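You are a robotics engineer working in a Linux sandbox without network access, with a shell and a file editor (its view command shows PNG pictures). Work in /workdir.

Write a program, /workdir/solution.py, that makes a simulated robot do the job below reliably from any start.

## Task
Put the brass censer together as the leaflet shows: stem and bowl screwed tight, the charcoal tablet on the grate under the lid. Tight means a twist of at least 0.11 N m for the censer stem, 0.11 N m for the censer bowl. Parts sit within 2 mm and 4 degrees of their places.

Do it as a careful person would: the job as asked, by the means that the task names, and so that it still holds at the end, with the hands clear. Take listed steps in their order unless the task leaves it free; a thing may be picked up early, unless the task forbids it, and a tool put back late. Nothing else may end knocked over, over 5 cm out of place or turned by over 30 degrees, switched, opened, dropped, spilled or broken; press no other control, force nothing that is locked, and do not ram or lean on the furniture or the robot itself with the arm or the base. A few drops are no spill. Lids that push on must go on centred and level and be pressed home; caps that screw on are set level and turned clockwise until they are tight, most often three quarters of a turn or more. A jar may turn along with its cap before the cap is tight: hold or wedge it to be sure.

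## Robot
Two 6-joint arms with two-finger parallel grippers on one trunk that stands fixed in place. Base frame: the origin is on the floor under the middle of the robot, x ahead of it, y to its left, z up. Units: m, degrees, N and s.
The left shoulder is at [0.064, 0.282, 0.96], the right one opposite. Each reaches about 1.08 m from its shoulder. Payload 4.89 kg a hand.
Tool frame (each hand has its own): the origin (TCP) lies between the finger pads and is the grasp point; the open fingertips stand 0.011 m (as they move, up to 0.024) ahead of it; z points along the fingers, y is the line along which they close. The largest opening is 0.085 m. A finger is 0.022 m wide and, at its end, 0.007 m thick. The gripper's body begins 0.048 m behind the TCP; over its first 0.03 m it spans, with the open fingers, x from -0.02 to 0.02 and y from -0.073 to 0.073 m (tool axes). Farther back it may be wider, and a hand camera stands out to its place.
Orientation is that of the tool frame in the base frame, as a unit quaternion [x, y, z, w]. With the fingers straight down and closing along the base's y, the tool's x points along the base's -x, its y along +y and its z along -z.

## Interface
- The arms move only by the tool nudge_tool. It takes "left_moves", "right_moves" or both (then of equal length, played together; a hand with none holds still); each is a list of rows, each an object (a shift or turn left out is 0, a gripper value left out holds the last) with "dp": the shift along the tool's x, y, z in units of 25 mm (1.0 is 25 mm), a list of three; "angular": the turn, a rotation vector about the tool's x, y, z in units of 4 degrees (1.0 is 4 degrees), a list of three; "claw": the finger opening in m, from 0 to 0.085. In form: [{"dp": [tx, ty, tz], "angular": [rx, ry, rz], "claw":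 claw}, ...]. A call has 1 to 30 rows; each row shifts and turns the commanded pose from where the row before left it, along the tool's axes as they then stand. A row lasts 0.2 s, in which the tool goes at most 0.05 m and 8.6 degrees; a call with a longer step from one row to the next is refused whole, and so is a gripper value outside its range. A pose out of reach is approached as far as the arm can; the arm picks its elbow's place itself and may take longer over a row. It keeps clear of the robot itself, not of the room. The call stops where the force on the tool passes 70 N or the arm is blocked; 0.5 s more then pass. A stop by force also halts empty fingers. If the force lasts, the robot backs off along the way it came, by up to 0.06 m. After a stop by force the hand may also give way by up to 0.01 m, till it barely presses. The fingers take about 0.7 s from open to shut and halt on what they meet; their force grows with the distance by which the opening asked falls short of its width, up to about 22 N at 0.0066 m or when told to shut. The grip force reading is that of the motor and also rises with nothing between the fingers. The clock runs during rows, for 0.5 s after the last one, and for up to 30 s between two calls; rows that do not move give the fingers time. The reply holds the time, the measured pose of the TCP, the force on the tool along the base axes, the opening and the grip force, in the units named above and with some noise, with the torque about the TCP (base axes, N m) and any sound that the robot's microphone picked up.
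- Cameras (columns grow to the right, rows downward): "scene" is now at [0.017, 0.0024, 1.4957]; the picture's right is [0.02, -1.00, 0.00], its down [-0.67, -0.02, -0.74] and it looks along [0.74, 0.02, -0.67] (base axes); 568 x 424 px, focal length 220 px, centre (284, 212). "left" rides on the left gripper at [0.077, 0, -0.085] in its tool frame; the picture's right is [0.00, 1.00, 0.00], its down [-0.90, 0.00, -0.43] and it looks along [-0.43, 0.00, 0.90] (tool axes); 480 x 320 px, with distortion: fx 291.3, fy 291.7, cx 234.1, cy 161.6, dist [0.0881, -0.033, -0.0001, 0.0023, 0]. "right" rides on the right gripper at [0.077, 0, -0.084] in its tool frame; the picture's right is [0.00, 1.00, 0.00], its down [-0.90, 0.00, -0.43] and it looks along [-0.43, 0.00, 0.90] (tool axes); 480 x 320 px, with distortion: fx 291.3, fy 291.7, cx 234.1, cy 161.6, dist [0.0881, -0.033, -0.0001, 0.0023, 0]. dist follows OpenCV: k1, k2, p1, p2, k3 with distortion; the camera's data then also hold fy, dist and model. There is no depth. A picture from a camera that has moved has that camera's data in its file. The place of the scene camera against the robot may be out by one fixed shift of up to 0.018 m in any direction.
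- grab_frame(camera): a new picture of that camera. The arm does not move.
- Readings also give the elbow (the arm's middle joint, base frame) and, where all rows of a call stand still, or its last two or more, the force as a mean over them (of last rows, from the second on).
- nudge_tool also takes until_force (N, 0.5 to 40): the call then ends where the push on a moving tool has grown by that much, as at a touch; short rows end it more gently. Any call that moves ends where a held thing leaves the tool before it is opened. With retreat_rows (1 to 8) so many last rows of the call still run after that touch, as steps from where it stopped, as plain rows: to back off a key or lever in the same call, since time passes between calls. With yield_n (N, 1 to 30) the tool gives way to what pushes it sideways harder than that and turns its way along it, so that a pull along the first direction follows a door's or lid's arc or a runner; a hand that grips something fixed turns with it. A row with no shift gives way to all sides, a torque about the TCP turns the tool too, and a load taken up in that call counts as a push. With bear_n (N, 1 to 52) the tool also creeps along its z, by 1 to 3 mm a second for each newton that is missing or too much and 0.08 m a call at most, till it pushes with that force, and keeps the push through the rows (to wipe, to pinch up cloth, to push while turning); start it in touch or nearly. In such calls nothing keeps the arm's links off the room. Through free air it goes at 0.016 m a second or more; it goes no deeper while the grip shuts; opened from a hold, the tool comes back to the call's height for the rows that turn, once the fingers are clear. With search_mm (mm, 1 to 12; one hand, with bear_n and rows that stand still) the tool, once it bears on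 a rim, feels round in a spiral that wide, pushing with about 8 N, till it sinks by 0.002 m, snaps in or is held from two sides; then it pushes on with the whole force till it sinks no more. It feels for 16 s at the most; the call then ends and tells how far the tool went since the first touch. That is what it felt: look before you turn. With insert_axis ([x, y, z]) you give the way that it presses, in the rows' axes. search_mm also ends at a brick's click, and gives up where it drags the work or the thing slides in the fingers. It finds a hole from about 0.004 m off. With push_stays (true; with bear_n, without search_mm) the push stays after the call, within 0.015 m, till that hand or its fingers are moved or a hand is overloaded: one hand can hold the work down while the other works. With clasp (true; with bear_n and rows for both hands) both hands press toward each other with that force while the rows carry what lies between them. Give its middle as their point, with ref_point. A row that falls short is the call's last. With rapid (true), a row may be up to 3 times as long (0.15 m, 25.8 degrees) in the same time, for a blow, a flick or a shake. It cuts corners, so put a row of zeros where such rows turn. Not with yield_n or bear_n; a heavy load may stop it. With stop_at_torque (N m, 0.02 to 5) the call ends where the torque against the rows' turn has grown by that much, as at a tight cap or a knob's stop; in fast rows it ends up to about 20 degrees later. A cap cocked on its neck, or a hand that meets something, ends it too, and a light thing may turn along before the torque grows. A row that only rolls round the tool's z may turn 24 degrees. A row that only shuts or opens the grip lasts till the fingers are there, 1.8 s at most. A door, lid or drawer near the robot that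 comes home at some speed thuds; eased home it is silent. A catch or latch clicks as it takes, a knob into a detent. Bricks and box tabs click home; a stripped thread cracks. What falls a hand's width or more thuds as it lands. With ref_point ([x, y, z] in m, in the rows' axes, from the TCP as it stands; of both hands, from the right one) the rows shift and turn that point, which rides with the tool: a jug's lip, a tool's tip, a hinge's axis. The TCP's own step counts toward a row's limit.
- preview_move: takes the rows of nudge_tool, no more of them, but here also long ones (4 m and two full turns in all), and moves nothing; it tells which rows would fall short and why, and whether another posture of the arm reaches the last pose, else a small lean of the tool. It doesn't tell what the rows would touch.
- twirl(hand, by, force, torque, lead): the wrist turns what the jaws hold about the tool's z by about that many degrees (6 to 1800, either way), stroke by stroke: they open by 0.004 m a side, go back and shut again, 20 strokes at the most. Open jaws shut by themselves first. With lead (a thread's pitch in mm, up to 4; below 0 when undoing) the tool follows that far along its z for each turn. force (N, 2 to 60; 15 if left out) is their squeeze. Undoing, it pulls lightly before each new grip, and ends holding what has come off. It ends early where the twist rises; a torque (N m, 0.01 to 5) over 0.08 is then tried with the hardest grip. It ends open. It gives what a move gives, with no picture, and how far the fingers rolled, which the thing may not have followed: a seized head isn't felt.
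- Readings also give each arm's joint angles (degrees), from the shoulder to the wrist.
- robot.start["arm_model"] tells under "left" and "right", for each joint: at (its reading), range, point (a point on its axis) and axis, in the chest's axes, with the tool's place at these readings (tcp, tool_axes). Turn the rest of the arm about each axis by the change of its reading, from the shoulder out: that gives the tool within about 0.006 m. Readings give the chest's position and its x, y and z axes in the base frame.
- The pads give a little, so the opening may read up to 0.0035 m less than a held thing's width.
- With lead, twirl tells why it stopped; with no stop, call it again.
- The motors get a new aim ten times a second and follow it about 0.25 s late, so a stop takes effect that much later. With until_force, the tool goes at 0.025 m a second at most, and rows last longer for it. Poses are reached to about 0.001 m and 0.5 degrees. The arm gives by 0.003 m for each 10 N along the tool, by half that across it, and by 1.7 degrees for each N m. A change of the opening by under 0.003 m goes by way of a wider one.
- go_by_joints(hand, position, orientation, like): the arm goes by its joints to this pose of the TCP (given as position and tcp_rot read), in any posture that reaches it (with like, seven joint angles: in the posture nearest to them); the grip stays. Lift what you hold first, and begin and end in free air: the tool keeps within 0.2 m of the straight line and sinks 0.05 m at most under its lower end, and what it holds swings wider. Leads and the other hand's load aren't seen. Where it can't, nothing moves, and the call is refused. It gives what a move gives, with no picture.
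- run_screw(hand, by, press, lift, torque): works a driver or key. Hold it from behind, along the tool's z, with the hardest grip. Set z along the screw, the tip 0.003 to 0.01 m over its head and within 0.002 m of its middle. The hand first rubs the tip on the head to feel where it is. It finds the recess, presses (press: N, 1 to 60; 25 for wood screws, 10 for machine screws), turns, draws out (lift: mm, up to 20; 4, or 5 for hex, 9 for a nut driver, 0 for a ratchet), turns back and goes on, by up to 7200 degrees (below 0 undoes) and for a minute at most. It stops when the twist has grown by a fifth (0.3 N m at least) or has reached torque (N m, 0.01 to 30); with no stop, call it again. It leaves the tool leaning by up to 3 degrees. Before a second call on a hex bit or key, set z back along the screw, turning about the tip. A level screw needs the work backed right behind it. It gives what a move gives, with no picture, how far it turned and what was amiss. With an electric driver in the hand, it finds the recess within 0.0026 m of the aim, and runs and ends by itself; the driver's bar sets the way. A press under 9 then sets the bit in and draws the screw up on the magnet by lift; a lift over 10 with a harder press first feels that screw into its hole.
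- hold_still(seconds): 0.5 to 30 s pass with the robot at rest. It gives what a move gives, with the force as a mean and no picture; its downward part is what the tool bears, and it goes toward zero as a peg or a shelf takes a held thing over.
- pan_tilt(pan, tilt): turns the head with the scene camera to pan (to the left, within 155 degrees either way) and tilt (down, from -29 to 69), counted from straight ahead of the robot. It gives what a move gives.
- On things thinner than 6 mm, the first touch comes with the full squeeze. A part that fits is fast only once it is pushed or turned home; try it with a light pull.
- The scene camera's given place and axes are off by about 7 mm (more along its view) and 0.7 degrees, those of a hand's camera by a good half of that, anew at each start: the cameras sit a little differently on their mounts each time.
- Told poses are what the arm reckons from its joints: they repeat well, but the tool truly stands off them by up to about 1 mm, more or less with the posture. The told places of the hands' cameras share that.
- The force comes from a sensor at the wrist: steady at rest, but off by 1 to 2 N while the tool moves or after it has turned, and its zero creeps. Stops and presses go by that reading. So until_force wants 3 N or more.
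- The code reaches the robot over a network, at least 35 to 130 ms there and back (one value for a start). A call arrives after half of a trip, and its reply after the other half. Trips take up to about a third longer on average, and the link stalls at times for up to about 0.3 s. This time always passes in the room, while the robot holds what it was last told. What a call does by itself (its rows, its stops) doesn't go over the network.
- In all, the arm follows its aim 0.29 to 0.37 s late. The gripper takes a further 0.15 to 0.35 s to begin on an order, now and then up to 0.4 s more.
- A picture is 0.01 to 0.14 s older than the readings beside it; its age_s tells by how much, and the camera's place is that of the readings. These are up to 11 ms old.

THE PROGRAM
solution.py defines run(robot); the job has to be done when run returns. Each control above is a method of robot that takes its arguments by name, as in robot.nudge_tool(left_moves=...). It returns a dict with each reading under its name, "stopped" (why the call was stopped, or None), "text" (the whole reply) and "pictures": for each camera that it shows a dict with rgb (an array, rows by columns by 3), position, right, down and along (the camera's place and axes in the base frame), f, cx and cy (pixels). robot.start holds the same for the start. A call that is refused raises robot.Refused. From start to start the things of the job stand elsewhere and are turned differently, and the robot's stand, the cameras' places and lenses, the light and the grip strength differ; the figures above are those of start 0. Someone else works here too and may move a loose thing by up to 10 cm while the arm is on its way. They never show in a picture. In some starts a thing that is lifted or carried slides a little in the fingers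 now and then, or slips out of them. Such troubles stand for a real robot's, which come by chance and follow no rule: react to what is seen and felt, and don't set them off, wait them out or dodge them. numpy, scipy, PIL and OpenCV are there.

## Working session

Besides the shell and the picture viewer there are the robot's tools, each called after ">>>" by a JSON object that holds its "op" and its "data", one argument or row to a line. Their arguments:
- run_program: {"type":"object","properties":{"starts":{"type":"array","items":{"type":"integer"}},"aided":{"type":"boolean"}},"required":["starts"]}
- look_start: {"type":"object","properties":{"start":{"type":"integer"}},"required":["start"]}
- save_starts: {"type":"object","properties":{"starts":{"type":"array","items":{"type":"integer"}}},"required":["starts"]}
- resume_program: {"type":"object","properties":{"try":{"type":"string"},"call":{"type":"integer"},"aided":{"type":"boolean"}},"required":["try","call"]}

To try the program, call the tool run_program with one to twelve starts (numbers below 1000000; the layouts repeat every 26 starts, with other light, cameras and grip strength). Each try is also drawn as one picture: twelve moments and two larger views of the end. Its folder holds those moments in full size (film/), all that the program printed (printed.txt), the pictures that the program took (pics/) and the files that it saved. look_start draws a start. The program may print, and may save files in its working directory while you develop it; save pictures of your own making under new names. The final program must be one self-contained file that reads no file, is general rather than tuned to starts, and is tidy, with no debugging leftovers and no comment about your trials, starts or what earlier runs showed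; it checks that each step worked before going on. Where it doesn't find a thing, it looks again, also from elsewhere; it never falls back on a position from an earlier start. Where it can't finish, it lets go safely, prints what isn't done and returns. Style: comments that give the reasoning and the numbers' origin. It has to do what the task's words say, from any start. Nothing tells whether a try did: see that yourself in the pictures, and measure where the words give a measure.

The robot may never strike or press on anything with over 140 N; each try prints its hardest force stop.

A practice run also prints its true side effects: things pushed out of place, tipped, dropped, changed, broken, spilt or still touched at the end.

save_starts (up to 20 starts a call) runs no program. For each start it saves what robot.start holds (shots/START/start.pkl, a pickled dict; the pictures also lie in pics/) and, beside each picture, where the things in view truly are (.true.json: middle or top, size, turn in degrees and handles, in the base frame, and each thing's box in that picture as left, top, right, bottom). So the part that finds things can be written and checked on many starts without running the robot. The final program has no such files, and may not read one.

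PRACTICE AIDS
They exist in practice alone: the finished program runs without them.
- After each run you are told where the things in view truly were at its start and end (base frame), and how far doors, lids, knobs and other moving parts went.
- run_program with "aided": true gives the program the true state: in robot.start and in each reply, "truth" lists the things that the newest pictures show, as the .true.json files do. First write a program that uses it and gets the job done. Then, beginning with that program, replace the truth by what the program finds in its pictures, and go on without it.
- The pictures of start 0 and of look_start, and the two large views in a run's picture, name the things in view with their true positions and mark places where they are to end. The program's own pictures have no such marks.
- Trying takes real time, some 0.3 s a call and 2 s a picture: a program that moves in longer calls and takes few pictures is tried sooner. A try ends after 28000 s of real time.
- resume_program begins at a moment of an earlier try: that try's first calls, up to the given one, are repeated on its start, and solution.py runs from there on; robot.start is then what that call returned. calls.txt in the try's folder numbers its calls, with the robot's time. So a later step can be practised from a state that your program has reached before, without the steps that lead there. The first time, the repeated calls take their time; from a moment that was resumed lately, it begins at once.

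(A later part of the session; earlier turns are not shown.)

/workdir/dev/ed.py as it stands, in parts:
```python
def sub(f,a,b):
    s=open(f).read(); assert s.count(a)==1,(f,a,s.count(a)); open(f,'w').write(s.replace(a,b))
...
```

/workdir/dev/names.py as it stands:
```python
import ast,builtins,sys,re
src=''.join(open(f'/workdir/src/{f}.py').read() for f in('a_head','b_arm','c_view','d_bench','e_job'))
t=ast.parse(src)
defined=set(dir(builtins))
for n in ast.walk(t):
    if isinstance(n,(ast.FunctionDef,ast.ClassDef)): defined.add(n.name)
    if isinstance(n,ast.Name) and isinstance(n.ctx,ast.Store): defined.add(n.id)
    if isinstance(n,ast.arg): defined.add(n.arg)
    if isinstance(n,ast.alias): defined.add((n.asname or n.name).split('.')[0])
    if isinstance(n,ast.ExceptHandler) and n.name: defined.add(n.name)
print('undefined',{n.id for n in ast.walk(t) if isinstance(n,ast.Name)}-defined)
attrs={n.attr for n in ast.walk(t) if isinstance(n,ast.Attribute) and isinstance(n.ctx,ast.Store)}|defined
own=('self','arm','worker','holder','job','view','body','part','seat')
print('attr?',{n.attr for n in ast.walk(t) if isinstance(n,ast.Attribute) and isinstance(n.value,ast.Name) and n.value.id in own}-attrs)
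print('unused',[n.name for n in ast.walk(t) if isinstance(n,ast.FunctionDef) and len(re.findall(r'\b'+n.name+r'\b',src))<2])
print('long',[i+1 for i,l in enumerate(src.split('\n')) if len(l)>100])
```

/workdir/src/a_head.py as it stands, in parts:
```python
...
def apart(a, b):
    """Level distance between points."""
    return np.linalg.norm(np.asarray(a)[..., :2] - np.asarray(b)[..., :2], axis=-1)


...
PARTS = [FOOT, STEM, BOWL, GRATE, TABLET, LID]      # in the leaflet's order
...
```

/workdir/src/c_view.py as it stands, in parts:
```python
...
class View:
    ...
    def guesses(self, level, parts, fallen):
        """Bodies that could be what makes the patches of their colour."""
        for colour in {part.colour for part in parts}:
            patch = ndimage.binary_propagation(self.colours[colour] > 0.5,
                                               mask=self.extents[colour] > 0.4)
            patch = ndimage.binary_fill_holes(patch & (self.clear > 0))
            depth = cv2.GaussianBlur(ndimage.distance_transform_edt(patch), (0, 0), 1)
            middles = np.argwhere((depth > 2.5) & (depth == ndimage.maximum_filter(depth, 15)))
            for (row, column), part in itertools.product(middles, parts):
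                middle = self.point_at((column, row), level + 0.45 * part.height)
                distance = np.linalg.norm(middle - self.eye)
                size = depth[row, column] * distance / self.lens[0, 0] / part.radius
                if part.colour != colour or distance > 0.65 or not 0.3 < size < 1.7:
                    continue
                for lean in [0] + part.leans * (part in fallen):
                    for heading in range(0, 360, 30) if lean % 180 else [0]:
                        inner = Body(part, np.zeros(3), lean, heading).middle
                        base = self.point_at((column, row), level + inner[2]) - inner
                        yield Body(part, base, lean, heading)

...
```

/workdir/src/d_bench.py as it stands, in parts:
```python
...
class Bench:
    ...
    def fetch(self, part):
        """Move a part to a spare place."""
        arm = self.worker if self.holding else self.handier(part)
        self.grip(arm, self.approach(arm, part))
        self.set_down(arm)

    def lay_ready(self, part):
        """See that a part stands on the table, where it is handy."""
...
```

```bash
cd /workdir; cat src/d_bench.py
```

```text
# ------------------------------------------------------------------------------- the table

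class Table:
    """The table's height and a map of it, from views that have the parts sighted in them."""

    CELL = 0.005

    def __init__(self, height, views, sightings):
        self.height = height
        x, y = np.mgrid[0.4:1.2:self.CELL, -0.7:0.7:self.CELL]     # all within the arms' reach
        self.cells = np.dstack([x, y, np.full_like(x, height)])
        free = np.zeros(x.shape, bool)
        for view, seen in zip(views, sightings):
            free |= np.array([sample(view.bare * view.clear, row) > 0.5
                              for row in view.project(self.cells)])
            for part, body in seen.items():     # with its shadow, which leaves when it does
                free |= apart(self.cells, body.base) < part.radius + 0.025
        patches, _ = ndimage.label(ndimage.binary_opening(ndimage.median_filter(free, 5),
                                                          np.ones((5, 5))))
        if not patches.any():
            raise Trouble('no table in sight')
        self.free = patches == np.bincount(patches[patches > 0]).argmax()
        self.room = ndimage.distance_transform_edt(self.free) * self.CELL
        # What has free table before it is clutter, such as the leaflet; the rest is off the edge.
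        clutter = np.maximum.accumulate(self.free) & ~self.free
        clutter = ndimage.binary_opening(clutter, np.ones((3, 3)))
        self.from_clutter = ndimage.distance_transform_edt(~clutter) * self.CELL

    def at(self, grid, points):
        """The value of one of the maps under these points."""
        index = np.round((points[..., :2] - self.cells[0, 0, :2]) / self.CELL).astype(int)
        index = np.clip(index, 0, np.array(grid.shape) - 1)
        return grid[index[..., 0], index[..., 1]]

    def under(self, point, height=0.0):
        return np.append(point[:2], self.height + height)

    def front(self, y):
        """The x of the front edge; the median over a stretch of it bridges shadows."""
        near = (abs(self.cells[0, :, 1] - y) < 0.15) & self.free.any(0)
        return np.median(self.cells[self.free.argmax(0)[near], 0, 0]) if near.any() else 0.0


# ---------------------------------------------------------------------- handling loose parts

HOVER = 0.065       # over the gripping height: the fingertips then clear the tallest part
TILTS = 0, -10, -20, -30, -40, -50      # with the camera on top, so that it still looks down
TRIES = 5


class Bench:
    """The two arms and what is on the table: finds, picks up, carries and sets down parts."""

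    def __init__(self, robot):
        self.arms = [Arm(robot, 'left'), Arm(robot, 'right')]
        self.worker, self.holder = self.arms
        self.table = None
        self.loose = {}         # the body of each loose part, as it was last seen
        self.dropped = set()    # the parts that have slipped, and so may lie anyhow
        self.built = []         # the parts of the censer so far
        self.tight = []         # those of them that are screwed tight
        self.site = None        # a point on the censer's axis
        self.holding = False    # whether the holder is down at the foot

    def seat(self, part):
        """The part as it sits in the censer."""
        return Body(part, self.table.under(self.site, part.seat))

    # ---- looking

    def survey(self):
        """Photograph the table with both hands, set the cameras right and map it."""
        views = []
        self.park(self.holder)
        for arm in self.arms:
            own = []
            for x, y, tilt in ((0.56, 0.2, 0), (0.76, 0.2, 0), (0.82, 0.15, 20),
                               (0.76, 0.05, 0), (0.66, -0.05, 0)):
                arm.move((np.array([x, y * arm.side, 1.05]), 0, tilt), opening=OPEN)
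                own.append(arm.view())
                mount = find_mount(own, arm.mount) if len(own) >= 3 else None
                if mount is not None:
                    break
            else:
                raise Trouble(f'the {arm.name} camera does not show the fingers clearly')
            arm.mount = mount
            for view in own:
                view.remount(mount)
            views += own
            self.park(arm)
        # A usual table's height is near enough to find the parts; their sizes then correct it.
        height = 0.75
        for _ in range(2):
            sightings = [likeliest(view.sightings(height)) for view in views]
            levels = [view.fit(body, stiff=0.01)[0].base[2] for view, seen in zip(views, sightings)
                      for part, body in seen.items() if part.radius > 0.02]
            if not levels:
                raise Trouble('no part in sight')
            height = np.median(levels)
        self.table = Table(height, views, sightings)
        for part in PARTS:
            seen = [each[part] for each in sightings if part in each]
            if seen:        # the sighting that agrees best with the others
                self.loose[part] = min(seen, key=lambda a: sum(apart(a.base, b.base) for b in seen))

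    def look(self, arm):
        """Take a picture and note the loose parts in it."""
        view, wanted = arm.view(), PARTS[len(self.built):]
        found = view.sightings(self.table.height, wanted, self.dropped)
        found = [(likeness, body) for likeness, body in found if self.credible(view, body)]
        for part in self.dropped.intersection(wanted[:1]) - {FOOT}:
            # It may have slipped onto the censer or the holder's fingers, and stayed there.
            aloft = view.sightings(self.seat(part).base[2] + 0.003, [part], [part])
            found += [(likeness, body) for likeness, body in aloft
                      if apart(body.base, self.site) < 1.5 * part.radius]
        seen = likeliest(found)
        self.loose = {part: old for part, old in self.loose.items()
                      if all(apart(old.base, new.base) > 0.02 for new in seen.values())} | seen
        return view

    def credible(self, view, body):
        """Whether a body on the table was not just made up from a piece of something else.

        A fallen part has so many shapes that even the holder or a table leg may pass for it.
        """
        fallen = body.part in self.dropped
        things = [self.seat(part).cylinder() for part in self.built] + self.fence() * fallen
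        sight = np.linspace(body.middle, view.eye, 100)
        return (gaps(sight, np.reshape(things, (-1, 4))).min(initial=1) > 0
                and (not fallen or self.table.at(self.table.free, body.base)))

    def aloft(self, body):
        return body.base[2] > self.table.height + 0.012

    def find(self, part):
        """The body of a loose part. If its place is not known, search for it from above."""
        if part in self.loose:
            return self.loose[part]
        if self.holding and self.search(self.worker, part, whole=False):
            return self.loose[part]
        self.unhold()
        for _ in range(2):
            if self.search(self.worker, part) or self.search(self.holder, part):
                return self.loose[part]
            self.dropped.add(part)
        raise Defeat(f'the {part.name} is nowhere to be seen')

    def search(self, arm, part, whole=True):
        """Look round the censer, which hides what is near it, and then over the whole table."""
        near = [(self.seat(part).base + 0.11 * UP, yaw, 0) for yaw in (-90, 0, 90) if self.built]
        far = [(self.table.under((x, y), 0.22), 0, tilt) for y in (-0.2, -0.04, 0.12, 0.28)
               for x, tilt in ((0.6, 0), (0.72, 0), (0.82, 15)) if whole]
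        for poses in near, far:
            while poses:
                poses.sort(key=lambda pose: -apart(pose[0], arm.tcp))
                self.travel(arm, arm.pulled_in(*poses.pop()), OPEN)
                self.look(arm)
                if part in self.loose:
                    return True
        return False

    # ---- keeping clear of things

    def fence(self):
        """Upright cylinders (x, y, radius, top) round the holder's fingers, body and wrist."""
        pieces = [(0.01, 0.05, 0.04), (0.06, 0.07, 0.07), (0.12, 0.05, 0.115), (0.18, 0.05, 0.13),
                  (0.25, 0.07, 0.19)] if self.holding else []
        return [(*(self.holder.tcp - back * self.holder.tool[:, 2])[:2], radius,
                 self.table.height + top) for back, radius, top in pieces]

    def obstacles(self, but=None):
        bodies = [body for part, body in self.loose.items() if part is not but]
        bodies += [self.seat(part) for part in self.built]
        return np.reshape([body.cylinder() for body in bodies] + self.fence(), (-1, 4))

    def park(self, arm):
        pose = np.array([0.45, 0.45 * arm.side, 1.05]), 0, 0
        if np.linalg.norm(arm.tcp - pose[0]) > 0.01:
            tcp, yaw, tilt = arm.shifted(UP * max(1.0 - arm.tcp[2], 0))
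            arm.move(*(arm.pulled_in(tcp, yaw, share * tilt) for share in (1, 0.5, 0)), pose)

    def detour(self, part, start, goal):
        """A point to carry a part by, such that it would fall on free table if it slipped.

        A stretch over other things or near the table's edge counts sixfold.
        """
        ways = np.vstack([(start + goal) / 2, self.table.cells[::6, ::6].reshape(-1, 3)])
        cost = np.zeros(len(ways))
        for end in start, goal:
            track = np.linspace(end, ways, 30)
            room = np.minimum(gaps(track * LEVEL, self.obstacles()).min(-1, initial=1),
                              self.table.at(self.table.room, track) - 0.02)
            cost += apart(end, ways) * np.mean(1 + 5 * (room < part.radius + 0.01), 0)
        cost[1:] += 0.01 + (self.table.at(self.table.from_clutter, ways[1:]) < 0.13)
        if self.holding:        # swung further in, the worker's elbow may meet the holder's
            cost[1:] += -self.worker.side * self.worker.heading(ways[1:]) > 25
        return ways[cost.argmin()]

    def travel(self, arm, goal, opening=None):
        """Go up, across and down to the goal, 12 mm clear of everything; a load stays low."""
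        if not self.holding:        # nothing else keeps the two hands apart
            self.park(self.holder if arm is self.worker else self.worker)
        shape, obstacles = hand_points(opening or arm.read('opening')), self.obstacles()
        a, b = np.hstack(arm.pose()), np.hstack(goal)
        corners, floor = [a, b], max(a[2], b[2])
        if arm.load:
            via = self.detour(arm.load, a[:3], b[:3])
            share = (apart(a, via) + 1e-6) / (apart(a, via) + apart(via, b) + 2e-6)
            corners.insert(1, np.append(via[:2], (a + share * (b - a))[2:]))
            shape, floor = np.vstack([shape, arm.cargo]), min(a[2], b[2])
        stages = [arm.pulled_in(np.append(stage[:2], floor), *stage[3:])
                  for p, q in zip(corners, corners[1:]) for stage in np.linspace(
                      p, q, int(max(apart(p, q) / 0.025, np.linalg.norm((q - p)[3:]) / 8)) + 2)]
        rises = []
        for stage in stages:
            points = arm.outline(shape, *stage)
            ground = np.where(gaps(points * LEVEL, obstacles) < 0.012, obstacles[:, 3], 0)
            rises.append(max(0, *ground.max(1, initial=self.table.height) + 0.012 - points[:, 2]))
        way = [arm.pulled_in(tcp + rise * UP, yaw, tilt)
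               for (tcp, yaw, tilt), rise in zip(stages, ndimage.maximum_filter1d(rises, 3))]
        # The corners are given twice, as the arm cuts them otherwise.
        arm.move(way[0], *way, way[-1], goal, step=0.03, opening=opening)

    # ---- picking up

    def choose_grip(self, arm, body, tilts=TILTS, yaws=None):
        """The best way for this arm's fingers round the body: (cost, yaw, tilt).

        Tilting gains reach. The cost counts degrees of tilt, 4 for each mm that the hand's
        clearance falls short of 15 mm, and a little for a wound wrist.
        """
        shape, obstacles = hand_points(body.part.gape()), self.obstacles(but=body.part)
        obstacles = obstacles[apart(obstacles, body.base) > 0.005]
        heading = arm.heading(body.base)
        if yaws is None and body.lean % 180:
            yaws = body.across()
        winds = range(-165, 166, 15) if yaws is None else (yaws - heading + 180) % 360 - 180
        best = np.inf, 0, 0
        for tilt, wound in itertools.product(tilts, sorted(winds, key=abs)):
            cost = abs(tilt) + abs(wound) / 30
            pose = grip_pose(body, heading + wound, tilt)
            if cost < best[0] and arm.reaches(*pose) and arm.reaches(*hover_pose(pose)):
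                points = np.vstack([arm.outline(shape, *hover_pose(pose, up)) for up in (0, 0.5)])
                low = points[points[:, 2] < body.base[2] + 0.17]
                room = min(self.table.at(self.table.from_clutter, low).min(),
                           gaps(points, obstacles).min(initial=1))
                if points[:, 2].min() > body.base[2]:
                    best = min(best, (cost + 4000 * max(0.015 - room, 0), *pose[1:]))
        return best

    def handier(self, part):
        """The arm that gets at a part better; the worker unless it is 15 degrees worse off."""
        body = self.find(part)
        return min(self.arms, key=lambda arm: self.choose_grip(arm, body)[0]
                   + 15 * (arm is self.holder))

    def handy(self, body):
        """Whether the worker can take the body from there while the holder is at the site."""
        cost, yaw, tilt = self.choose_grip(self.worker, body, tilts_for(body.part))
        elbows = (self.worker.elbow(*hover_pose(grip_pose(body, yaw, tilt)))
                  - self.holder.elbow(*self.hold_pose(self.site)))
        return (cost < abs(tilt) + 50 and np.linalg.norm(elbows) > 0.19     # they meet at 0.177
                and apart(body.base, self.site) > (0.04 if self.holding else 0.12))

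    def approach(self, arm, part, tilts=TILTS):
        """Hover over a loose part and measure it. Someone may move it meanwhile, so look again."""
        for _ in range(TRIES):
            known = self.find(part)
            cost, yaw, tilt = self.choose_grip(arm, known, tilts)
            if cost == np.inf:
                raise Trouble(f'the {arm.name} arm cannot reach the {part.name}')
            self.travel(arm, hover_pose(grip_pose(known, yaw, tilt)), part.gape())
            del self.loose[part]
            view = self.look(arm)
            if part in self.loose and apart(self.loose[part].base, known.base) < 0.012:
                body = self.loose[part]
                if not body.lean:       # from so near, its size gives the table's height to 1 mm
                    body = self.loose[part] = view.fit(body, stiff=0.3)[0]
                    if abs(body.base[2] - self.table.height) < 0.008:
                        self.table.height = body.base[2]
                return body
        raise Trouble(f'the {part.name} is not where it was seen')

    def grip(self, arm, body):
        """From above the body: lower the open fingers round it, centre them, shut and lift."""
        part, (_, yaw, tilt) = body.part, arm.pose()
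        if arm.feel(grip_pose(body, yaw, tilt), 6, 0.005):
            raise Trouble(f'the fingers met something on their way to the {part.name}')
        near, share = arm.view().fit(body, stiff=3)
        if share > 0.45 and apart(near.base, body.base) < 0.005:
            body = near
        arm.home_in(grip_pose(body, yaw, tilt)[0])
        if not arm.shut(part):
            raise Trouble(f'the fingers missed the {part.name}')
        del self.loose[part]
        tcp, tool = arm.measured()
        arm.load, arm.grasp = part, (body.base - tcp) @ tool * [1, 0, 1]    # the fingers centre it
        arm.cargo = (np.vstack([body.points[::10], body.base]) - tcp) @ tool
        arm.move(arm.pulled_in(*arm.shifted(UP * lift(part))), step=0.01)
        if not body.lean:
            self.check_load(arm)
            self.dropped.discard(part)

    def check_load(self, arm):
        """See that the part sits in the fingers as it was gripped; the fit repeats to 0.5 mm."""
        view = arm.view()
        expected = Body(arm.load, view.tcp + view.tool @ arm.grasp)
        body, share = view.fit(expected, stiff=10, reaches=(5, 2.5))
        slide = np.linalg.norm(body.base - expected.base)
        if not arm.grips(arm.load) or share < 0.45 or slide > 0.0012:
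            raise Trouble(f'the {arm.load.name} slipped in the fingers')

    # ---- setting down

    def elbow_room(self, points, but=None):
        """Distance of these points from the nearest loose part."""
        return np.min([apart(points, body.base) for part, body in self.loose.items()
                       if part is not but] + [np.ones(points.shape[:-1])], 0)

    def spare_place(self, arm, tilt, yaws=None):
        """A free place close by, where this arm can set its load and the worker take it."""
        cells = self.table.cells[::4, ::4].reshape(-1, 3)
        # A hand round a part takes up 0.07 to each side, round the censer it needs more.
        room = np.min([self.table.at(self.table.room, cells) - 0.08, self.elbow_room(cells) - 0.11,
                       apart(cells, self.site) - 0.15, 0.87 - apart(cells, self.worker.root)], 0)
        order = np.argsort(apart(cells, arm.tcp) - 10 * np.minimum(room, 0))
        for cell in cells[order][room[order] > -0.04]:
            body = Body(arm.load, self.table.under(cell))
            if self.choose_grip(arm, body, [tilt], yaws)[0] < abs(tilt) + 30 and self.handy(body):
                return cell
        raise Trouble(f'there is no free place for the {arm.load.name}')

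    def set_down(self, arm, place=None, swing=0, yaws=None):
        """Carry the load to a place on the table, swinging it by so much, and put it down."""
        tilt = arm.pose()[2] + swing
        place = self.table.under(self.spare_place(arm, tilt, yaws) if place is None else place)
        cost, yaw, _ = self.choose_grip(arm, Body(arm.load, place), [tilt], yaws)
        if cost == np.inf:
            raise Trouble(f'the place for the {arm.load.name} is out of reach')
        tool = tool_axes(yaw, tilt)
        up = lift(arm.load) - (arm.cargo @ tool.T)[:, 2].min()
        self.travel(arm, (place - tool @ arm.grasp * LEVEL + up * UP, yaw, tilt))
        self.put_down(arm)

    def put_down(self, arm):
        """Lower the load until the table bears it, let go and see how it stands."""
        lowest = arm.outline(hand_points(arm.read('opening')), *arm.pose())[:, 2].min()
        arm.feel(arm.shifted(UP * (self.table.height - lowest)), 4, 0.002)
        self.let_go(arm)
        self.look(arm)

    def let_go(self, arm):
        arm.claw(arm.load.gape())
        arm.load = None
        arm.move(arm.pulled_in(*hover_pose(arm.pose())), step=0.015)

    def fetch(self, part):
        """Move a part to a spare place."""
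        arm = self.worker if self.holding else self.handier(part)
        self.grip(arm, self.approach(arm, part))
        self.set_down(arm)

    def lay_ready(self, part):
        """See that a part stands on the table, where it is handy."""
        if self.aloft(self.find(part)):
            self.fetch(part)
        for _ in range(TRIES):
            body = self.find(part)
            if not body.lean and self.handy(body):
                return
            self.unhold()       # the holder may be in the way, or reach it better
            if body.lean:
                self.stand_up(part)
            else:
                self.fetch(part)
        raise Trouble(f'the {part.name} is not yet at hand')

    # ---- after a slip

    def stand_up(self, part):
        """One move toward setting a fallen part on its feet: grip it aslant, swing the hand over.

        With the camera below, the hand can tilt by 45 degrees before that meets the table.
        """
        arm = self.handier(part)
        body = self.approach(arm, part)
        if not body.lean:
            return
        swing = part.leans[body.lean]
        tilts = min(swing / 2, 45) - np.array([0, swing])
        sides = [None, None] if body.lean == 180 else body.across()[:, None]
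        cost, yaw, tilt = min(self.choose_grip(arm, body, [tilt], yaws)
                              for tilt, yaws in zip(tilts, sides))
        cramped = cost > abs(tilt) + 50
        if cramped:
            cost, yaw, tilt = self.choose_grip(arm, body, (0, 15, -15, 30, -30))
        others = [other for other in self.loose.values() if other.part is not part]
        neighbour = min(others, key=lambda other: apart(other.base, body.base), default=None)
        if cost > abs(tilt) + 60 and neighbour and apart(neighbour.base, body.base) < 0.1:
            self.fetch(neighbour.part)
            return
        if cost == np.inf:
            raise Trouble(f'the {part.name} lies out of reach')
        self.travel(arm, hover_pose(grip_pose(body, yaw, tilt)), part.gape())
        self.grip(arm, body)
        if cramped:     # lay it in the open with its top toward the arm, where the hand can tilt
            yaw += arm.heading(arm.tcp) + 180 - body.heading
            self.set_down(arm, yaws=yaw + np.array([-30, 30]))
        else:
            self.set_down(arm, swing=-swing * np.sign(tilt))

    def free_hands(self):
        """Put down what a hand still carries, and lift the hands off the work."""
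        for arm in self.arms:
            part = arm.load
            if part:
                self.dropped.add(part)
            if part and arm.loaded():
                below = arm.tcp + arm.tool @ arm.grasp
                if min(gaps(below * LEVEL, self.obstacles()).min(initial=1),
                       self.table.at(self.table.room, below)) < part.radius + 0.005:
                    # It may have slid down as far as the pads are long.
                    arm.cargo = np.vstack([arm.cargo, arm.cargo - 0.03 * UP @ arm.tool])
                    self.set_down(arm)
                else:
                    self.put_down(arm)
            elif part:
                self.let_go(arm)
                self.look(arm)
            elif self.table and arm.tcp[2] < self.table.height + 0.16 \
                    and not (self.holding and arm is self.holder):
                arm.claw(min(arm.read('opening') + 0.01, OPEN))
                arm.move(arm.pulled_in(*hover_pose(arm.pose())), step=0.015)

    # ---- holding the foot

    def hold_pose(self, site, back=0.0, up=0.0):
        """The holder's pose: pads 2.5 mm over the table, their tips just past the foot's middle.

        A tilt of 70 is flat enough to leave the worker room, and steep enough to clear the table.
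        """
        yaw = -10 * self.holder.side
        behind = (0.008 + back) * tool_axes(yaw, 0)[:, 0]
        return self.table.under(site, 0.0195 + up) + behind, yaw, 70

    def hold(self):
        """The holder comes in from the front and shuts on the foot; the worker watches."""
        holder = self.holder
        self.travel(holder, self.hold_pose(self.site, 0.075, 0.13), OPEN)
        self.holding = True
        met = holder.feel(self.hold_pose(self.site, 0.06, 0.004), 8, 0.005)
        self.site = self.sight([0])
        if met or holder.feel(self.hold_pose(self.site), 8, 0.005):
            raise Trouble('the holder met something on its way')
        if not holder.shut(FOOT):
            raise Trouble('the holder missed the foot')
        self.site = self.sight()

    def unhold(self):
        if self.holding:
            self.holder.claw(OPEN)
            self.holder.move(self.hold_pose(self.site, 0.06, 0.004), step=0.01)
            self.park(self.worker)
            self.holder.move(self.hold_pose(self.site, 0.09, 0.13), step=0.02)
            self.holding = False

    def sight(self, yaws=(90, -90)):
        """A point on the axis of the censer's top part, as the worker sees it from above.

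        From opposite sides, errors in the part's height and the camera's mount cancel.
        """
        worker, seat = self.worker, self.seat(self.built[-1])
        found = []
        for yaw in sorted(yaws, key=lambda yaw: abs(yaw - worker.pose()[1])):
            self.travel(worker, hover_pose(grip_pose(seat, yaw, 0)), 0.06)
            view = worker.view()
            # Between the holder's black fingers the dark foot has no outline.
            body, share = view.stud(seat) if seat.part is FOOT else view.fit(seat)
            if share < 0.45:
                raise self.astray('is not to be seen on the censer')
            found.append(body.base)
        return np.mean(found, 0)

    def astray(self, why):
        """Count the censer's top part as loose again, unless it is screwed tight."""
        part = self.built[-1]
        if part not in self.tight:
            self.dropped.add(self.built.pop())
        return Trouble(f'the {part.name} {why}')


def gaps(points, cylinders):
    """Distance of each point from each upright cylinder, below 0 inside it."""
    points = points[..., None, :]
    return np.maximum(apart(points, cylinders) - cylinders[:, 2], points[..., 2] - cylinders[:, 3])


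def tilts_for(part):
    """Screwing needs an upright hand."""
    return [0] if part in SCREWED else TILTS[:5]


def lift(part):
    """How high a part is carried: low, but so that it falls clear of the fingers if it slips."""
    return part.height - part.low + 0.005


def grip_pose(body, yaw, tilt):
    """The pose that has the pads' lowest corner at body.low, on the body's diameter."""
    sin, cos = abs(np.sin(np.radians(tilt))), np.cos(np.radians(tilt))
    tip = fingertip(2 * body.part.radius)
    back = max(tip * sin - 0.011 * cos, 0) * np.sign(tilt) * tool_axes(yaw, 0)[:, 0]
    return body.base + back + UP * (body.low + tip * cos + 0.011 * sin), yaw, tilt


def hover_pose(pose, share=1.0):
    """Above the pose, and behind it if it is tilted, so that the part stays in sight."""
    along = tool_axes(*pose[1:])[:, 2]
    return pose[0] + share * HOVER * (UP - along * LEVEL), *pose[1:]
```

```bash
cd /workdir; cat src/e_job.py
```

```text
# --------------------------------------------------------------------------------- the job

FLUTE = 45          # the stem has eight; the hand goes back by whole ones, to grip it alike
STROKE = 3 * FLUTE
TWIST = 0.165       # N m: well over the 0.11 asked, as the sensor is good to about 0.02
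MISHAPS = 20        # the most that are put up with


class Job(Bench):
    """The steps of the leaflet."""

    def __init__(self, robot):
        super().__init__(robot)
        self.turned = 0         # how far the newest part has been screwed

    def assemble(self):
        """After a mishap, free the hands and take the stage up again from what is there."""
        stages = [self.survey, self.share_work, self.build]
        for _ in range(MISHAPS):
            try:
                while stages:
                    self.free_hands()
                    stages[0]()
                    del stages[0]
                return
            except Trouble as trouble:
                print(f'Trying again: {trouble}.')
        raise Defeat('too many mishaps')

    # ---- arranging the table

    def share_work(self):
        """Make the arm that reaches the parts best the worker, and lay them ready for it."""
        bodies = [self.find(part) for part in PARTS]
        self.worker, self.holder = sorted(self.arms, key=lambda arm: sum(
            min(self.choose_grip(arm, body)[0], 60) for body in bodies[1:]))
        self.site = self.choose_site()
        for part in PARTS[1:]:
            self.lay_ready(part)

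    def choose_site(self):
        """A place 0.07 behind the front edge: the holder's camera hangs 0.1 behind the foot."""
        sites = [self.table.under((self.table.front(y) + 0.07, y))
                 for y in np.arange(-0.25, 0.26, 0.01)]
        sites = [site for site in sites if apart(site, self.worker.root) < 0.87
                 and self.table.at(self.table.room, site + [0.04, 0, 0]) > 0.085
                 and self.table.at(self.table.from_clutter, site) > 0.12
                 and self.holder.reaches(*self.hold_pose(site))]
        if not sites:
            raise Trouble('no place to build that both hands reach')
        return max(sites, key=lambda site: min(self.elbow_room(site, FOOT), 0.17)
                   - 0.05 * abs(site[1] - 0.05 * self.worker.side))

    def found_censer(self):
        """Stand the foot on the site and have the holder grip it."""
        self.unhold()
        self.built = []
        if apart(self.find(FOOT).base, self.site) > 0.006:
            arm = self.handier(FOOT)
            self.site = self.choose_site()
            tilts = [tilt for tilt in TILTS
                     if self.choose_grip(arm, self.seat(FOOT), [tilt])[0] < np.inf]
            self.grip(arm, self.approach(arm, FOOT, tilts))
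            self.set_down(arm, self.site)
        if apart(self.find(FOOT).base, self.site) > 0.01:
            raise Trouble('the foot is not where it was set down')
        self.site = self.loose.pop(FOOT).base
        self.built = [FOOT]
        self.hold()

    # ---- building

    def build(self):
        """Make sure of the censer's top part, then add the next, until the lid is on."""
        if not self.built:
            self.found_censer()
        while True:
            top, wanted = self.built[-1], PARTS[len(self.built):]
            if wanted and wanted[0] in self.dropped:    # it may hide the top part, or have hit it
                self.lay_ready(wanted[0])
            if top in LAID:
                self.check_seat(top)
            elif top in SCREWED and top not in self.tight:
                self.screw_tight(top)
            if not wanted:
                return
            self.add(wanted[0])

    def add(self, part):
        """Take the next part to the censer and set it on."""
        worker = self.worker
        if not self.holder.grips(FOOT):
            self.unhold()
        self.lay_ready(part)
        if not self.holding:
            self.hold()
        body = self.approach(worker, part, tilts_for(part))
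        if body.lean or not self.holding:
            raise Trouble(f'the {part.name} is no longer at hand')
        self.grip(worker, body)
        seat, tilt = self.seat(part), worker.pose()[2]
        _, yaw, _ = (self.stroke_pose(part) if part in SCREWED
                     else self.choose_grip(worker, seat, [tilt]))
        top = self.seat(self.built[-1]).base + self.built[-1].height * UP
        above = top + 0.012 * UP - tool_axes(yaw, tilt) @ worker.grasp
        # It comes in from behind: should it slip, it falls away from the holder and the edge.
        self.travel(worker, worker.pulled_in(above + [part.radius + 0.045, 0, 0], yaw, tilt))
        self.check_load(worker)
        worker.move((above, yaw, tilt), step=0.02)
        self.check_load(worker)
        if part in SCREWED:
            self.set_on_stud(part, top)
        # Caught on a rim, a part would stand 3 mm (tablet) or 6 mm too high.
        elif self.lower(top, top[2] - seat.base[2]) < 0.0022:
            self.let_go(worker)
        else:
            raise Trouble(f'the {part.name} does not go down to its seat')
        self.built.append(part)

    def lower(self, target, depth):
        """Lead the load's base through the target and on by that depth, until it bears.

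        Returns how far it stays short. At 5 mm/s the arm's lag adds only 3 N to the touch.
        """
        worker = self.worker
        _, yaw, tilt = worker.pose()
        tcp = target - worker.tool @ worker.grasp
        if not worker.feel((tcp + 0.003 * UP, yaw, tilt), 5, 0.004):
            worker.home_in(tcp, 0.0005)
            worker.feel(worker.shifted(-UP * (depth + 0.009)), 5, 0.001)
        if not worker.grips(worker.load):
            raise Trouble(f'the {worker.load.name} slipped out of the fingers')
        return worker.read('position')[2] - tcp[2] + depth

    def check_seat(self, part):
        """See that a laid part is down and on the axis: 2 mm are allowed, the sight errs by 0.5."""
        at = self.sight()
        if apart(at, self.site) > 0.0014 or at[2] - self.seat(part).base[2] > 0.003:
            raise self.astray('is off its seat')
        if part is GRATE:       # it has 0.5 mm of play, which the parts on it share half way
            self.site = (self.site + at) / 2

    # ---- screwing

    def set_on_stud(self, part, top):
        """Find the stud with the part's bore, and give it a first stroke so that it stays."""
        # The bore takes the stud from 0.8 mm off, and the thread begins 3.5 mm down.
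        for aside in [0, 0, *circle(0.0009, 0, 6), *circle(0.0018, 0, 10)]:
            if self.lower(top + aside, 0.0035) < 0.0019:
                self.turned = 0
                self.stroke(part, STROKE)
                self.worker.load = None
                return
        raise Trouble(f'the {part.name} does not go onto its stud')

    def stroke_pose(self, part):
        """Where a stroke begins, so that the fingers stay off the holder's side throughout."""
        return grip_pose(self.seat(part), self.holder.pose()[1] + STROKE / 2, 0)

    def stroke(self, part, angle):
        """Turn clockwise, pressing with about 5 N (2 N a mm), and open; returns the twist.

        The sensor's zero drifts by up to 0.3 N m as the wrist rolls. So the twist is what goes
        when the fingers open, and the stop by torque is only a safeguard.
        """
        worker = self.worker
        tcp, yaw, _ = worker.shifted(-0.0022 * UP)
        swing, limit = (15, 0.45) if angle > 20 else (1.5, 0.3)
        rows = worker.rows([(tcp, yaw, 0), (tcp, yaw - angle, 0)], swing=swing)
        stopped = worker.send(rows + [{}], stop_at_torque=limit)
        wound = worker.read('wrist_torque')[2]
        self.turned += yaw - worker.pose()[1]
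        worker.send([{'claw': part.gape(0.0055)}, {}])
        if stopped and 'torque' not in stopped:
            raise Trouble(f'turning the {part.name} was {stopped}')
        return limit if stopped else wound - worker.read('wrist_torque')[2]

    def screw_tight(self, part):
        """Turn the part down its stud, stroke by stroke.

        The thread is four turns long. Over its last 45 degrees the twist rises to 0.2 N m and
        then it ends hard, so the last strokes are short and slow.
        """
        worker, (tcp, first, _) = self.worker, self.stroke_pose(part)
        twist = 0
        while twist < TWIST:
            if self.turned > 5 * 360:
                raise self.astray('does not take its thread')
            angle = np.clip(4 * 360 - 60 - self.turned, 20 if twist < 0.05 else 8, STROKE)
            yaw = worker.pose()[1]
            back = FLUTE * ((first + 1 - yaw) // FLUTE)
            worker.move((tcp, yaw, 0), (tcp, yaw + back, 0), step=0.01, swing=20)
            worker.home_in(tcp, 0.001)
            if not worker.shut(part):
                raise self.astray('came off its stud')
            twist = self.stroke(part, angle)
        if self.turned < 3 * 360:
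            raise Defeat(f'the {part.name} binds before it is down')
        self.tight.append(part)
        self.site = self.sight()

    # ---- the end

    def leave(self):
        """Put down what is still carried and take both hands away."""
        self.free_hands()
        self.unhold()
        for arm in self.arms:
            self.park(arm)


def run(robot):
    job = Job(robot)
    for step in job.assemble, job.leave:
        try:
            step()
        except (Trouble, Defeat, robot.Refused) as trouble:
            print(f'Stopped: {trouble}.')
    undone = [part.name for part in PARTS
              if part not in (job.tight if part in SCREWED else job.built)]
    print(f'Not done: {", ".join(undone)}.' if undone else 'The censer is together.')
```

```bash
cd /workdir; cat dev/dbg.py; cat dev/build.sh; cat dev/ed.py; cat dev/h2.py; cat dev/h1.py; cat dev/lg.sh dev/seg.sh; ls; ls runs 2>/dev/null | tail
```

```text
# ---- development logging (not part of the final program)
import sys, pickle, functools, traceback
_TN=dict(zip(PARTS,['censer foot','censer stem','censer bowl','censer grate','charcoal tablet','pierced lid']))
_LOG=open('log.txt','w'); _print=print
def print(*a,**k):
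    _print(*a,file=_LOG,flush=True)
    if traceback.extract_stack(limit=2)[0].name not in('_log','call'): _print(*[str(x)[:700] for x in a])
_D=[]; _T={}; _S={'clock':0,'n':0}
def _f(x):
    if isinstance(x,Part) or isinstance(x,Arm): return x.name
    if isinstance(x,Body): return x.part.name+_f(x.base)+(' L%d H%d'%(x.lean,x.heading) if x.lean else '')
    if isinstance(x,View): return 'v%d'%getattr(x,'idx',-1)
    if isinstance(x,np.ndarray): return str(np.round(x*1000,1).tolist())
    if isinstance(x,(float,np.floating)): return '%.4g'%x
    if isinstance(x,(tuple,list)): return '('+' '.join(map(_f,x))+')'
    if isinstance(x,dict): return '{'+' '.join(_f(k)+':'+_f(v) for k,v in x.items())+'}'
    return str(x)[:150]
def _log(*a): print('%6.1f #%d'%(_S['clock'],_S['n']),*map(_f,a),flush=True)
def _wrap(cls,name,pre=False):
    if not hasattr(cls,name): return
    f=getattr(cls,name)
    @functools.wraps(f)
    def g(self,*a,**k):
        if pre: _log('>>',name,*a,k or '')
        r=f(self,*a,**k)
        if not pre: _log(name,*a,'->',r)
        return r
    setattr(cls,name,g)
for _n in('grip','fetch','set_down','hold','unhold','add','free_hands','put_down','stand_up','astray'): _wrap(Job,_n,True)
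for _n in('lower','tighten','choose_site','sight','stroke'): _wrap(Job,_n)
_fit=View.fit
def fit(self,body,*a,**k):
    r=_fit(self,body,*a,**k); who=sys._getframe(1).f_code.co_name
    if who not in('sightings','<listcomp>','survey'): _log('  fit',who,self,body,'d',r[0].base-body.base,r[1])
    return r
_look=Bench.look
def look(self,arm):
    o=dict(self.loose); v=_look(self,arm)
    _log('  look',v,[b for p,b in self.loose.items() if p not in o or apart(b.base,o[p].base)>.006 or b.lean!=o[p].lean],['-'+p.name for p in o if p not in self.loose]); return v
Bench.look=look
View.fit=fit
_wrap(View,'stud')
_ARMS=[]; _ai=Arm.__init__
def _init(s,*a): _ai(s,*a); _ARMS.append(s)
Arm.__init__=_init
_view=Arm.view
def view(self):
    v=_view(self); v.idx=len(_D)
    _D.append(dict({k:x for k,x in _S['pic'].items() if k!='rgb'},call=_S['n'],hand=self.name,tcp=(v.tcp,v.tool),opening=float(v.opening),mount=self.mount,truth=dict(_T),load=self.load and self.load.name,grasp=self.grasp,who=[s.name for s in traceback.extract_stack(limit=5)]))
    return v
Arm.view=view
class _Robot:
    def __init__(s,r): s.r=r; s.start=r.start; s.Refused=r.Refused
    def __getattr__(s,n):
        def call(**k):
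            r=getattr(s.r,n)(**k); _S['n']+=1; _S['clock']=r.get('clock',_S['clock'])
            ex={a:b for a,b in r.items() if not a.startswith(('left','right','chest','head')) and a not in('text','pictures','truth','clock','arm_model') and b}
            if n=='grab_frame': _S['pic']=r['pictures'][k['camera']]
            h='left' if 'left_moves' in k else 'right'
            if n=='nudge_tool': print('      .',_S['n'],h[0],len(k[h+'_moves']),r[h+'_position'],r[h+'_joint angles'][-1],r[h+'_wrist_force'],r[h+'_wrist_torque'][2],r[h+'_opening'],r[h+'_grasp_force'])
            if ex: _log('   !',{a:str(b)[:75] for a,b in ex.items() if not a.startswith('stopped ')})
            for t in r.get('truth') or []:
                o=_T.get(t['name'])
                if t['name'] in _TN.values() and n=='grab_frame' and (not o or o['centre']!=t['centre'] or o['tilt']!=t['tilt']): _log('   truth',t['name'],str(t['centre']),t['yaw'],t['tilt'])
                _T[t['name']]=t
                for a in _ARMS:
                    if a.load and _TN[a.load]==t['name'] and a.name+'_position' in r:
                        R=Rotation.from_quat(r[a.name+'_tcp_rot']).as_matrix()
                        _log('   inhand',a.load,(np.array(t['centre'])-r[a.name+'_position']-UP*a.load.height/2)@R-a.grasp,t['tilt'])
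            return r
        return call
_run=run
def run(robot):
    try: _run(_Robot(robot))
    except Exception as e: _print(traceback.format_exc(),file=_LOG); print('CRASH',repr(e)[:100])
    finally:
        pickle.dump(_D,open('data.pkl','wb')); _log('END')
#!/bin/sh
cd /workdir; cat src/[a-z]_*.py > solution.py
[ "$1" = final ] || cat dev/dbg.py "$@" >> solution.py
python -m py_compile solution.py
def sub(f,a,b):
    s=open(f).read(); assert s.count(a)==1,(f,a,s.count(a)); open(f,'w').write(s.replace(a,b))
def between(f,a,b,new):
    s=open(f).read(); i=s.index(a); j=s.index(b,i); open(f,'w').write(s[:i]+new+s[j:])
H,A,V,B,J,D=['/workdir/'+x for x in('src/a_head.py','src/b_arm.py','src/c_view.py','src/d_bench.py','src/e_job.py','dev/dbg.py')]

# ---- harness: let each part fall once near the censer
_travel=Job.travel; _fell=set()
def _tr(self,arm,goal,opening=None):
    if arm.load and sys._getframe(1).f_code.co_name=='add' and arm.load not in _fell:
        p=arm.load; _fell.add(p)
        rng=np.random.default_rng(int(abs(arm.tcp).sum()*1e5)); a=rng.uniform(0,6.28); r=rng.uniform(0,1)**.7*(p.radius+.025)
        _travel(self,arm,(goal[0]+[r*np.cos(a),r*np.sin(a),.008 if p is STEM else 0],*goal[1:]))
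        arm.claw(p.gape(.003)); print('DROP',p.name,round(r*1e3)); arm.shut(p)
    _travel(self,arm,goal,opening)
Job.travel=_tr
MISHAPS=12

_F={0: [0.91, 0.095], 1: [0.806, 0.158], 2: [0.794, -0.045], 3: [0.89, -0.12], 4: [0.79, 0.104], 5: [0.854, 0.084], 6: [0.881, 0.101], 7: [0.795, 0.232], 8: [0.818, 0.081], 9: [0.745, -0.016], 10: [0.705, 0.08], 11: [0.703, -0.005], 12: [0.702, 0.266], 13: [0.885, -0.183], 14: [0.766, -0.037], 15: [0.942, 0.323], 16: [0.804, -0.091], 17: [0.704, -0.098], 18: [0.885, 0.246], 19: [0.85, 0.037], 20: [0.738, -0.065], 21: [0.817, 0.133], 22: [0.797, 0.16], 23: [0.802, 0.109], 24: [0.832, -0.072], 25: [0.685, -0.022]}
_PLAN={0:[STEM,LID],4:[BOWL],6:[GRATE,TABLET],12:[LID,BOWL],14:[STEM,GRATE],17:[TABLET,STEM]}
_sw=Job.share_work
def _share(self):
    foot=self.find(FOOT).base; s=min(_F,key=lambda s:apart(_F[s],foot))
    if s not in _PLAN: return _sw(self)
    if self.site is None:
        bodies=[self.find(p) for p in PARTS]
        self.worker,self.holder=sorted(self.arms,key=lambda arm:sum(min(self.choose_grip(arm,b)[0],60) for b in bodies[1:]))
        self.site=self.choose_site(); _S['todo']=list(_PLAN[s]); _S['cur']=None
    while _S['todo'] or _S['cur']:
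        if not _S['cur']:
            p=_S['todo'][0]; arm=self.handier(p); print('TOPPLE',p.name)
            self.pick(arm,p,[45]); self.set_down(arm,swing=-113 if p in(GRATE,LID) else -90 if p is not BOWL else -113 if s==4 else -60)
            self.dropped.add(p); self.loose.pop(p,None); self.look(arm); _S['cur']=_S['todo'].pop(0)
        self.stand_up(_S['cur']); self.approach(self.handier(_S['cur']),_S['cur']); _S['cur']=None
    raise self.arms[0].robot.Refused('harness done')
Job.share_work=_share
#!/bin/sh
grep -v '^      \.\|truth\|inhand\|  !\|stroke [a-z]* 135 -> -\?0\(.0[0-4]\)\?$' /workdir/runs/$1/log.txt | cut -c1-${2:-130}
#!/bin/sh
# seg.sh RUN PATTERN N [skip]: N condensed lines from the first match on
grep -v '^      \.\|  !\|inhand\|fit approach\|free_hands\|stroke [a-z]* 135 -> -\?0\(.0[0-4]\)\?$\|look v[0-9]* () ()' /workdir/runs/$1/log.txt | sed -n "/$2/,\$p" | tail -n +${4:-1} | head -$3 | sed 's/^ *[0-9.]* #/#/; s/censer //; s/  */ /g' | cut -c1-120
__pycache__
dev
pics
runs
shots
solution.py
src
start0
025_start0
026_start10
026_start11
026_start16
026_start18
026_start19
026_start21
026_start22
026_start9
027_start9
```

```bash
cd /workdir; cat > /tmp/e.py <<'E'
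import sys; sys.path.insert(0,'/workdir/dev')
from ed import *
sub(V,"for lean in [0] + part.leans * (part in fallen):","for lean in [0, *part.leans] if part in fallen else [0]:")
sub(J,"""        self.lay_ready(part)
        if not self.holding:
""","""        for other in PARTS[len(self.built) + 1:]:       # someone may have put one in the way
            if other in self.loose and apart(self.loose[other].base, self.site) < 0.1:
                self.fetch(other)
        self.lay_ready(part)
        if not self.holding:
""")
E
python /tmp/e.py; sh dev/build.sh; python dev/names.py
```

```text
undefined set()
attr? set()
unused ['run']
long []
```

>>> {"op": "run_program", "data": {
  "starts": [10,11,12],
  "aided": true
}}

```text
start 10: the program ran to its end; ended at 664 s after 322 calls; force stops 0; side effects: none; picture: runs/028_start10/film.png
truly, at the start (base frame, m): censer foot middle [0.705, 0.08, 0.752], turned 66.0 degrees; censer grate middle [0.809, 0.11, 0.75], turned -102.0 degrees; charcoal tablet middle [0.842, 0.204, 0.747], turned -123.0 degrees; pierced lid middle [0.858, -0.002, 0.767], turned -123.0 degrees; censer stem middle [0.927, 0.243, 0.761], turned -30.0 degrees; censer bowl middle [0.968, 0.077, 0.758], turned 87.0 degrees; long tape strip middle [0.755, 0.605, 0.827], its own corners [[0.756, 0.621, 0.845], [0.74, 0.612, 0.845], [0.753, 0.59, 0.809], [0.769, 0.599, 0.809]], 69% lying open; tape holder middle [0.786, 0.551, 0.791], turned -150.0 degrees
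truly, at the end (base frame, m): censer foot middle [0.681, -0.012, 0.752], turned 63.0 degrees; censer grate middle [0.681, -0.012, 0.833], turned -113.0 degrees; charcoal tablet middle [0.681, -0.012, 0.848], turned -142.0 degrees; pierced lid middle [0.681, -0.011, 0.865], turned -128.0 degrees; censer stem middle [0.681, -0.012, 0.779], turned 58.0 degrees; censer bowl middle [0.681, -0.012, 0.811], turned 110.0 degrees; long tape strip middle [0.755, 0.605, 0.827], its own corners [[0.756, 0.621, 0.845], [0.74, 0.612, 0.845], [0.753, 0.59, 0.809], [0.769, 0.599, 0.809]], 69% lying open; tape holder middle [0.786, 0.551, 0.791], turned -150.0 degrees
Trying again: the foot is not to be seen on the censer.
The censer is together.

start 11: the program ran to its end; ended at 805 s after 364 calls; force stops 0; side effects: none; picture: runs/028_start11/film.png
truly, at the start (base frame, m): censer foot middle [0.703, -0.005, 0.752], turned -84.0 degrees; censer grate middle [0.744, -0.131, 0.75], turned -96.0 degrees; charcoal tablet middle [0.692, -0.214, 0.747], turned 98.0 degrees; pierced lid middle [0.901, -0.026, 0.767], turned 98.0 degrees; censer stem middle [0.821, -0.053, 0.761], turned 151.0 degrees; censer bowl middle [0.776, 0.096, 0.758], turned -157.0 degrees; long tape strip middle [0.755, 0.455, 0.827], its own corners [[0.756, 0.471, 0.845], [0.74, 0.462, 0.845], [0.753, 0.44, 0.809], [0.769, 0.449, 0.809]], 69% lying open
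truly, at the end (base frame, m): censer foot middle [0.69, -0.013, 0.752], turned -86.0 degrees; pierced lid middle [0.69, -0.013, 0.865], turned -79.0 degrees; censer stem middle [0.69, -0.013, 0.779], turned -163.0 degrees; censer bowl middle [0.69, -0.013, 0.811], turned 134.0 degrees; tape holder middle [0.786, 0.401, 0.791], turned -150.0 degrees
Trying again: the right arm did not arrive: stopped in row 13 (right hand): the held thing left the tool; the commanded pose is now the measured one.
Trying again: the right arm did not arrive: stopped in row 19 (right hand): the held thing left the tool; the commanded pose is now the measured one.
Trying again: the lid slipped in the fingers.
The censer is together.

start 12: the program ran to its end; ended at 575 s after 270 calls; force stops 0; side effects: none; picture: runs/028_start12/film.png
truly, at the start (base frame, m): censer foot middle [0.702, 0.266, 0.752], turned 142.0 degrees; censer grate middle [0.782, 0.049, 0.75], turned -1.0 degrees; charcoal tablet middle [0.9, 0.155, 0.747], turned -89.0 degrees; pierced lid middle [0.695, -0.028, 0.767], turned 41.0 degrees; censer stem middle [0.806, 0.145, 0.761], turned 50.0 degrees; censer bowl middle [0.89, 0.055, 0.758], turned 161.0 degrees; tape holder middle [0.786, 0.551, 0.791], turned -150.0 degrees
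truly, at the end (base frame, m): censer foot middle [0.684, 0.249, 0.752], turned 149.0 degrees; censer grate middle [0.684, 0.249, 0.833], turned 13.0 degrees; charcoal tablet middle [0.683, 0.249, 0.848], turned -83.0 degrees; pierced lid middle [0.684, 0.249, 0.865], turned 63.0 degrees; censer stem middle [0.684, 0.249, 0.779], turned 145.0 degrees; censer bowl middle [0.684, 0.249, 0.811], turned -100.0 degrees; tape holder middle [0.786, 0.551, 0.791], turned -150.0 degrees
The censer is together.
```

```bash
cd /workdir; sh dev/seg.sh 028_start10 '>> hold' 22; echo; grep 'stroke' runs/028_start1[012]/log.txt | grep -v ' 135 ' | sed 's/.*start//; s/log.txt: *[0-9.]* //' | awk '{printf "%s %s %s %s | ", $1,$3,$4,$6}'; echo; grep 'stroke' runs/028_start11/log.txt | awk '{printf "%s ", $7}'
```

```text
#44 >> hold 
#50 stud foot[680.9, -10.1, 739.0] -> (foot[680.9, -10.1, 739.0] 0)
#50 >> astray is not to be seen on the 
Trying again: the foot is not to be seen on the censer.
#52 >> unhold 
#56 >> unhold 
#69 look v20 (foot[670.2, -85.9, 738.6]) ()
#69 choose_site -> [680.0, -10.0, 739.0]
#71 look v21 (foot[671.4, -83.8, 739.0]) ()
#71 >> grip left foot[671.4, -83.8, 739.1] 
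#73 fit grip v22 foot[671.4, -83.8, 739.1] d [0.6, -0.1, 0.4] 0.65
#77 fit check_load v23 foot[671.7, -83.6, 764.2] d [0.0, -0.1, 0.0] 0.619
#77 >> set_down left [680.0, -10.0, 739.0] 
#78 >> put_down left 
#82 look v24 (foot[680.2, -10.9, 738.9]) ()
#82 >> hold 
#88 stud foot[680.2, -10.9, 739.1] -> (foot[680.5, -10.8, 739.1] 0.8347)
#88 sight (0) -> [680.5, -10.8, 739.1]
#92 stud foot[680.5, -10.8, 739.1] -> (foot[681.0, -11.8, 739.1] 0.8307)
#94 stud foot[680.5, -10.8, 739.1] -> (foot[680.9, -12.5, 739.1] 0.7572)
#94 sight -> [681.0, -12.2, 739.1]
#94 >> add stem 

10/#151 stem 30 0.02 | 10/#155 stem 20 0.03 | 10/#159 stem 20 0.08 | 10/#163 stem 8 0.12 | 10/#167 stem 8 0.17 | 10/#227 bowl 30 0.03 | 10/#231 bowl 20 0.03 | 10/#235 bowl 20 0.07 | 10/#239 bowl 8 0.13 | 10/#243 bowl 8 0.17 | 11/#100 stem 30 0.01 | 11/#104 stem 20 0.03 | 11/#108 stem 20 0.07 | 11/#112 stem 8 0.12 | 11/#116 stem 8 0.2 | 11/#236 bowl 115.7 0.04 | 11/#240 bowl 20 0.01 | 11/#244 bowl 20 0.07 | 11/#248 bowl 8 0.12 | 11/#252 bowl 8 0.18 | 12/#102 stem 30 0.02 | 12/#106 stem 20 0.03 | 12/#110 stem 20 0.06 | 12/#114 stem 8 0.12 | 12/#118 stem 8 0.2 | 12/#179 bowl 96.4 0.02 | 12/#183 bowl 20 0.03 | 12/#187 bowl 20 0.08 | 12/#191 bowl 8 0.14 | 12/#195 bowl 8 0.17 | 
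0.03 0.04 0.03 0.02 0.01 0.02 0.02 0.02 0.02 0 0.01 0.03 0.07 0.12 0.2 0.45 0.02 0.04 0.02 0.03 0.03 0.02 0 0.02 0.03 0.04 0.01 0.07 0.12 0.18 
```

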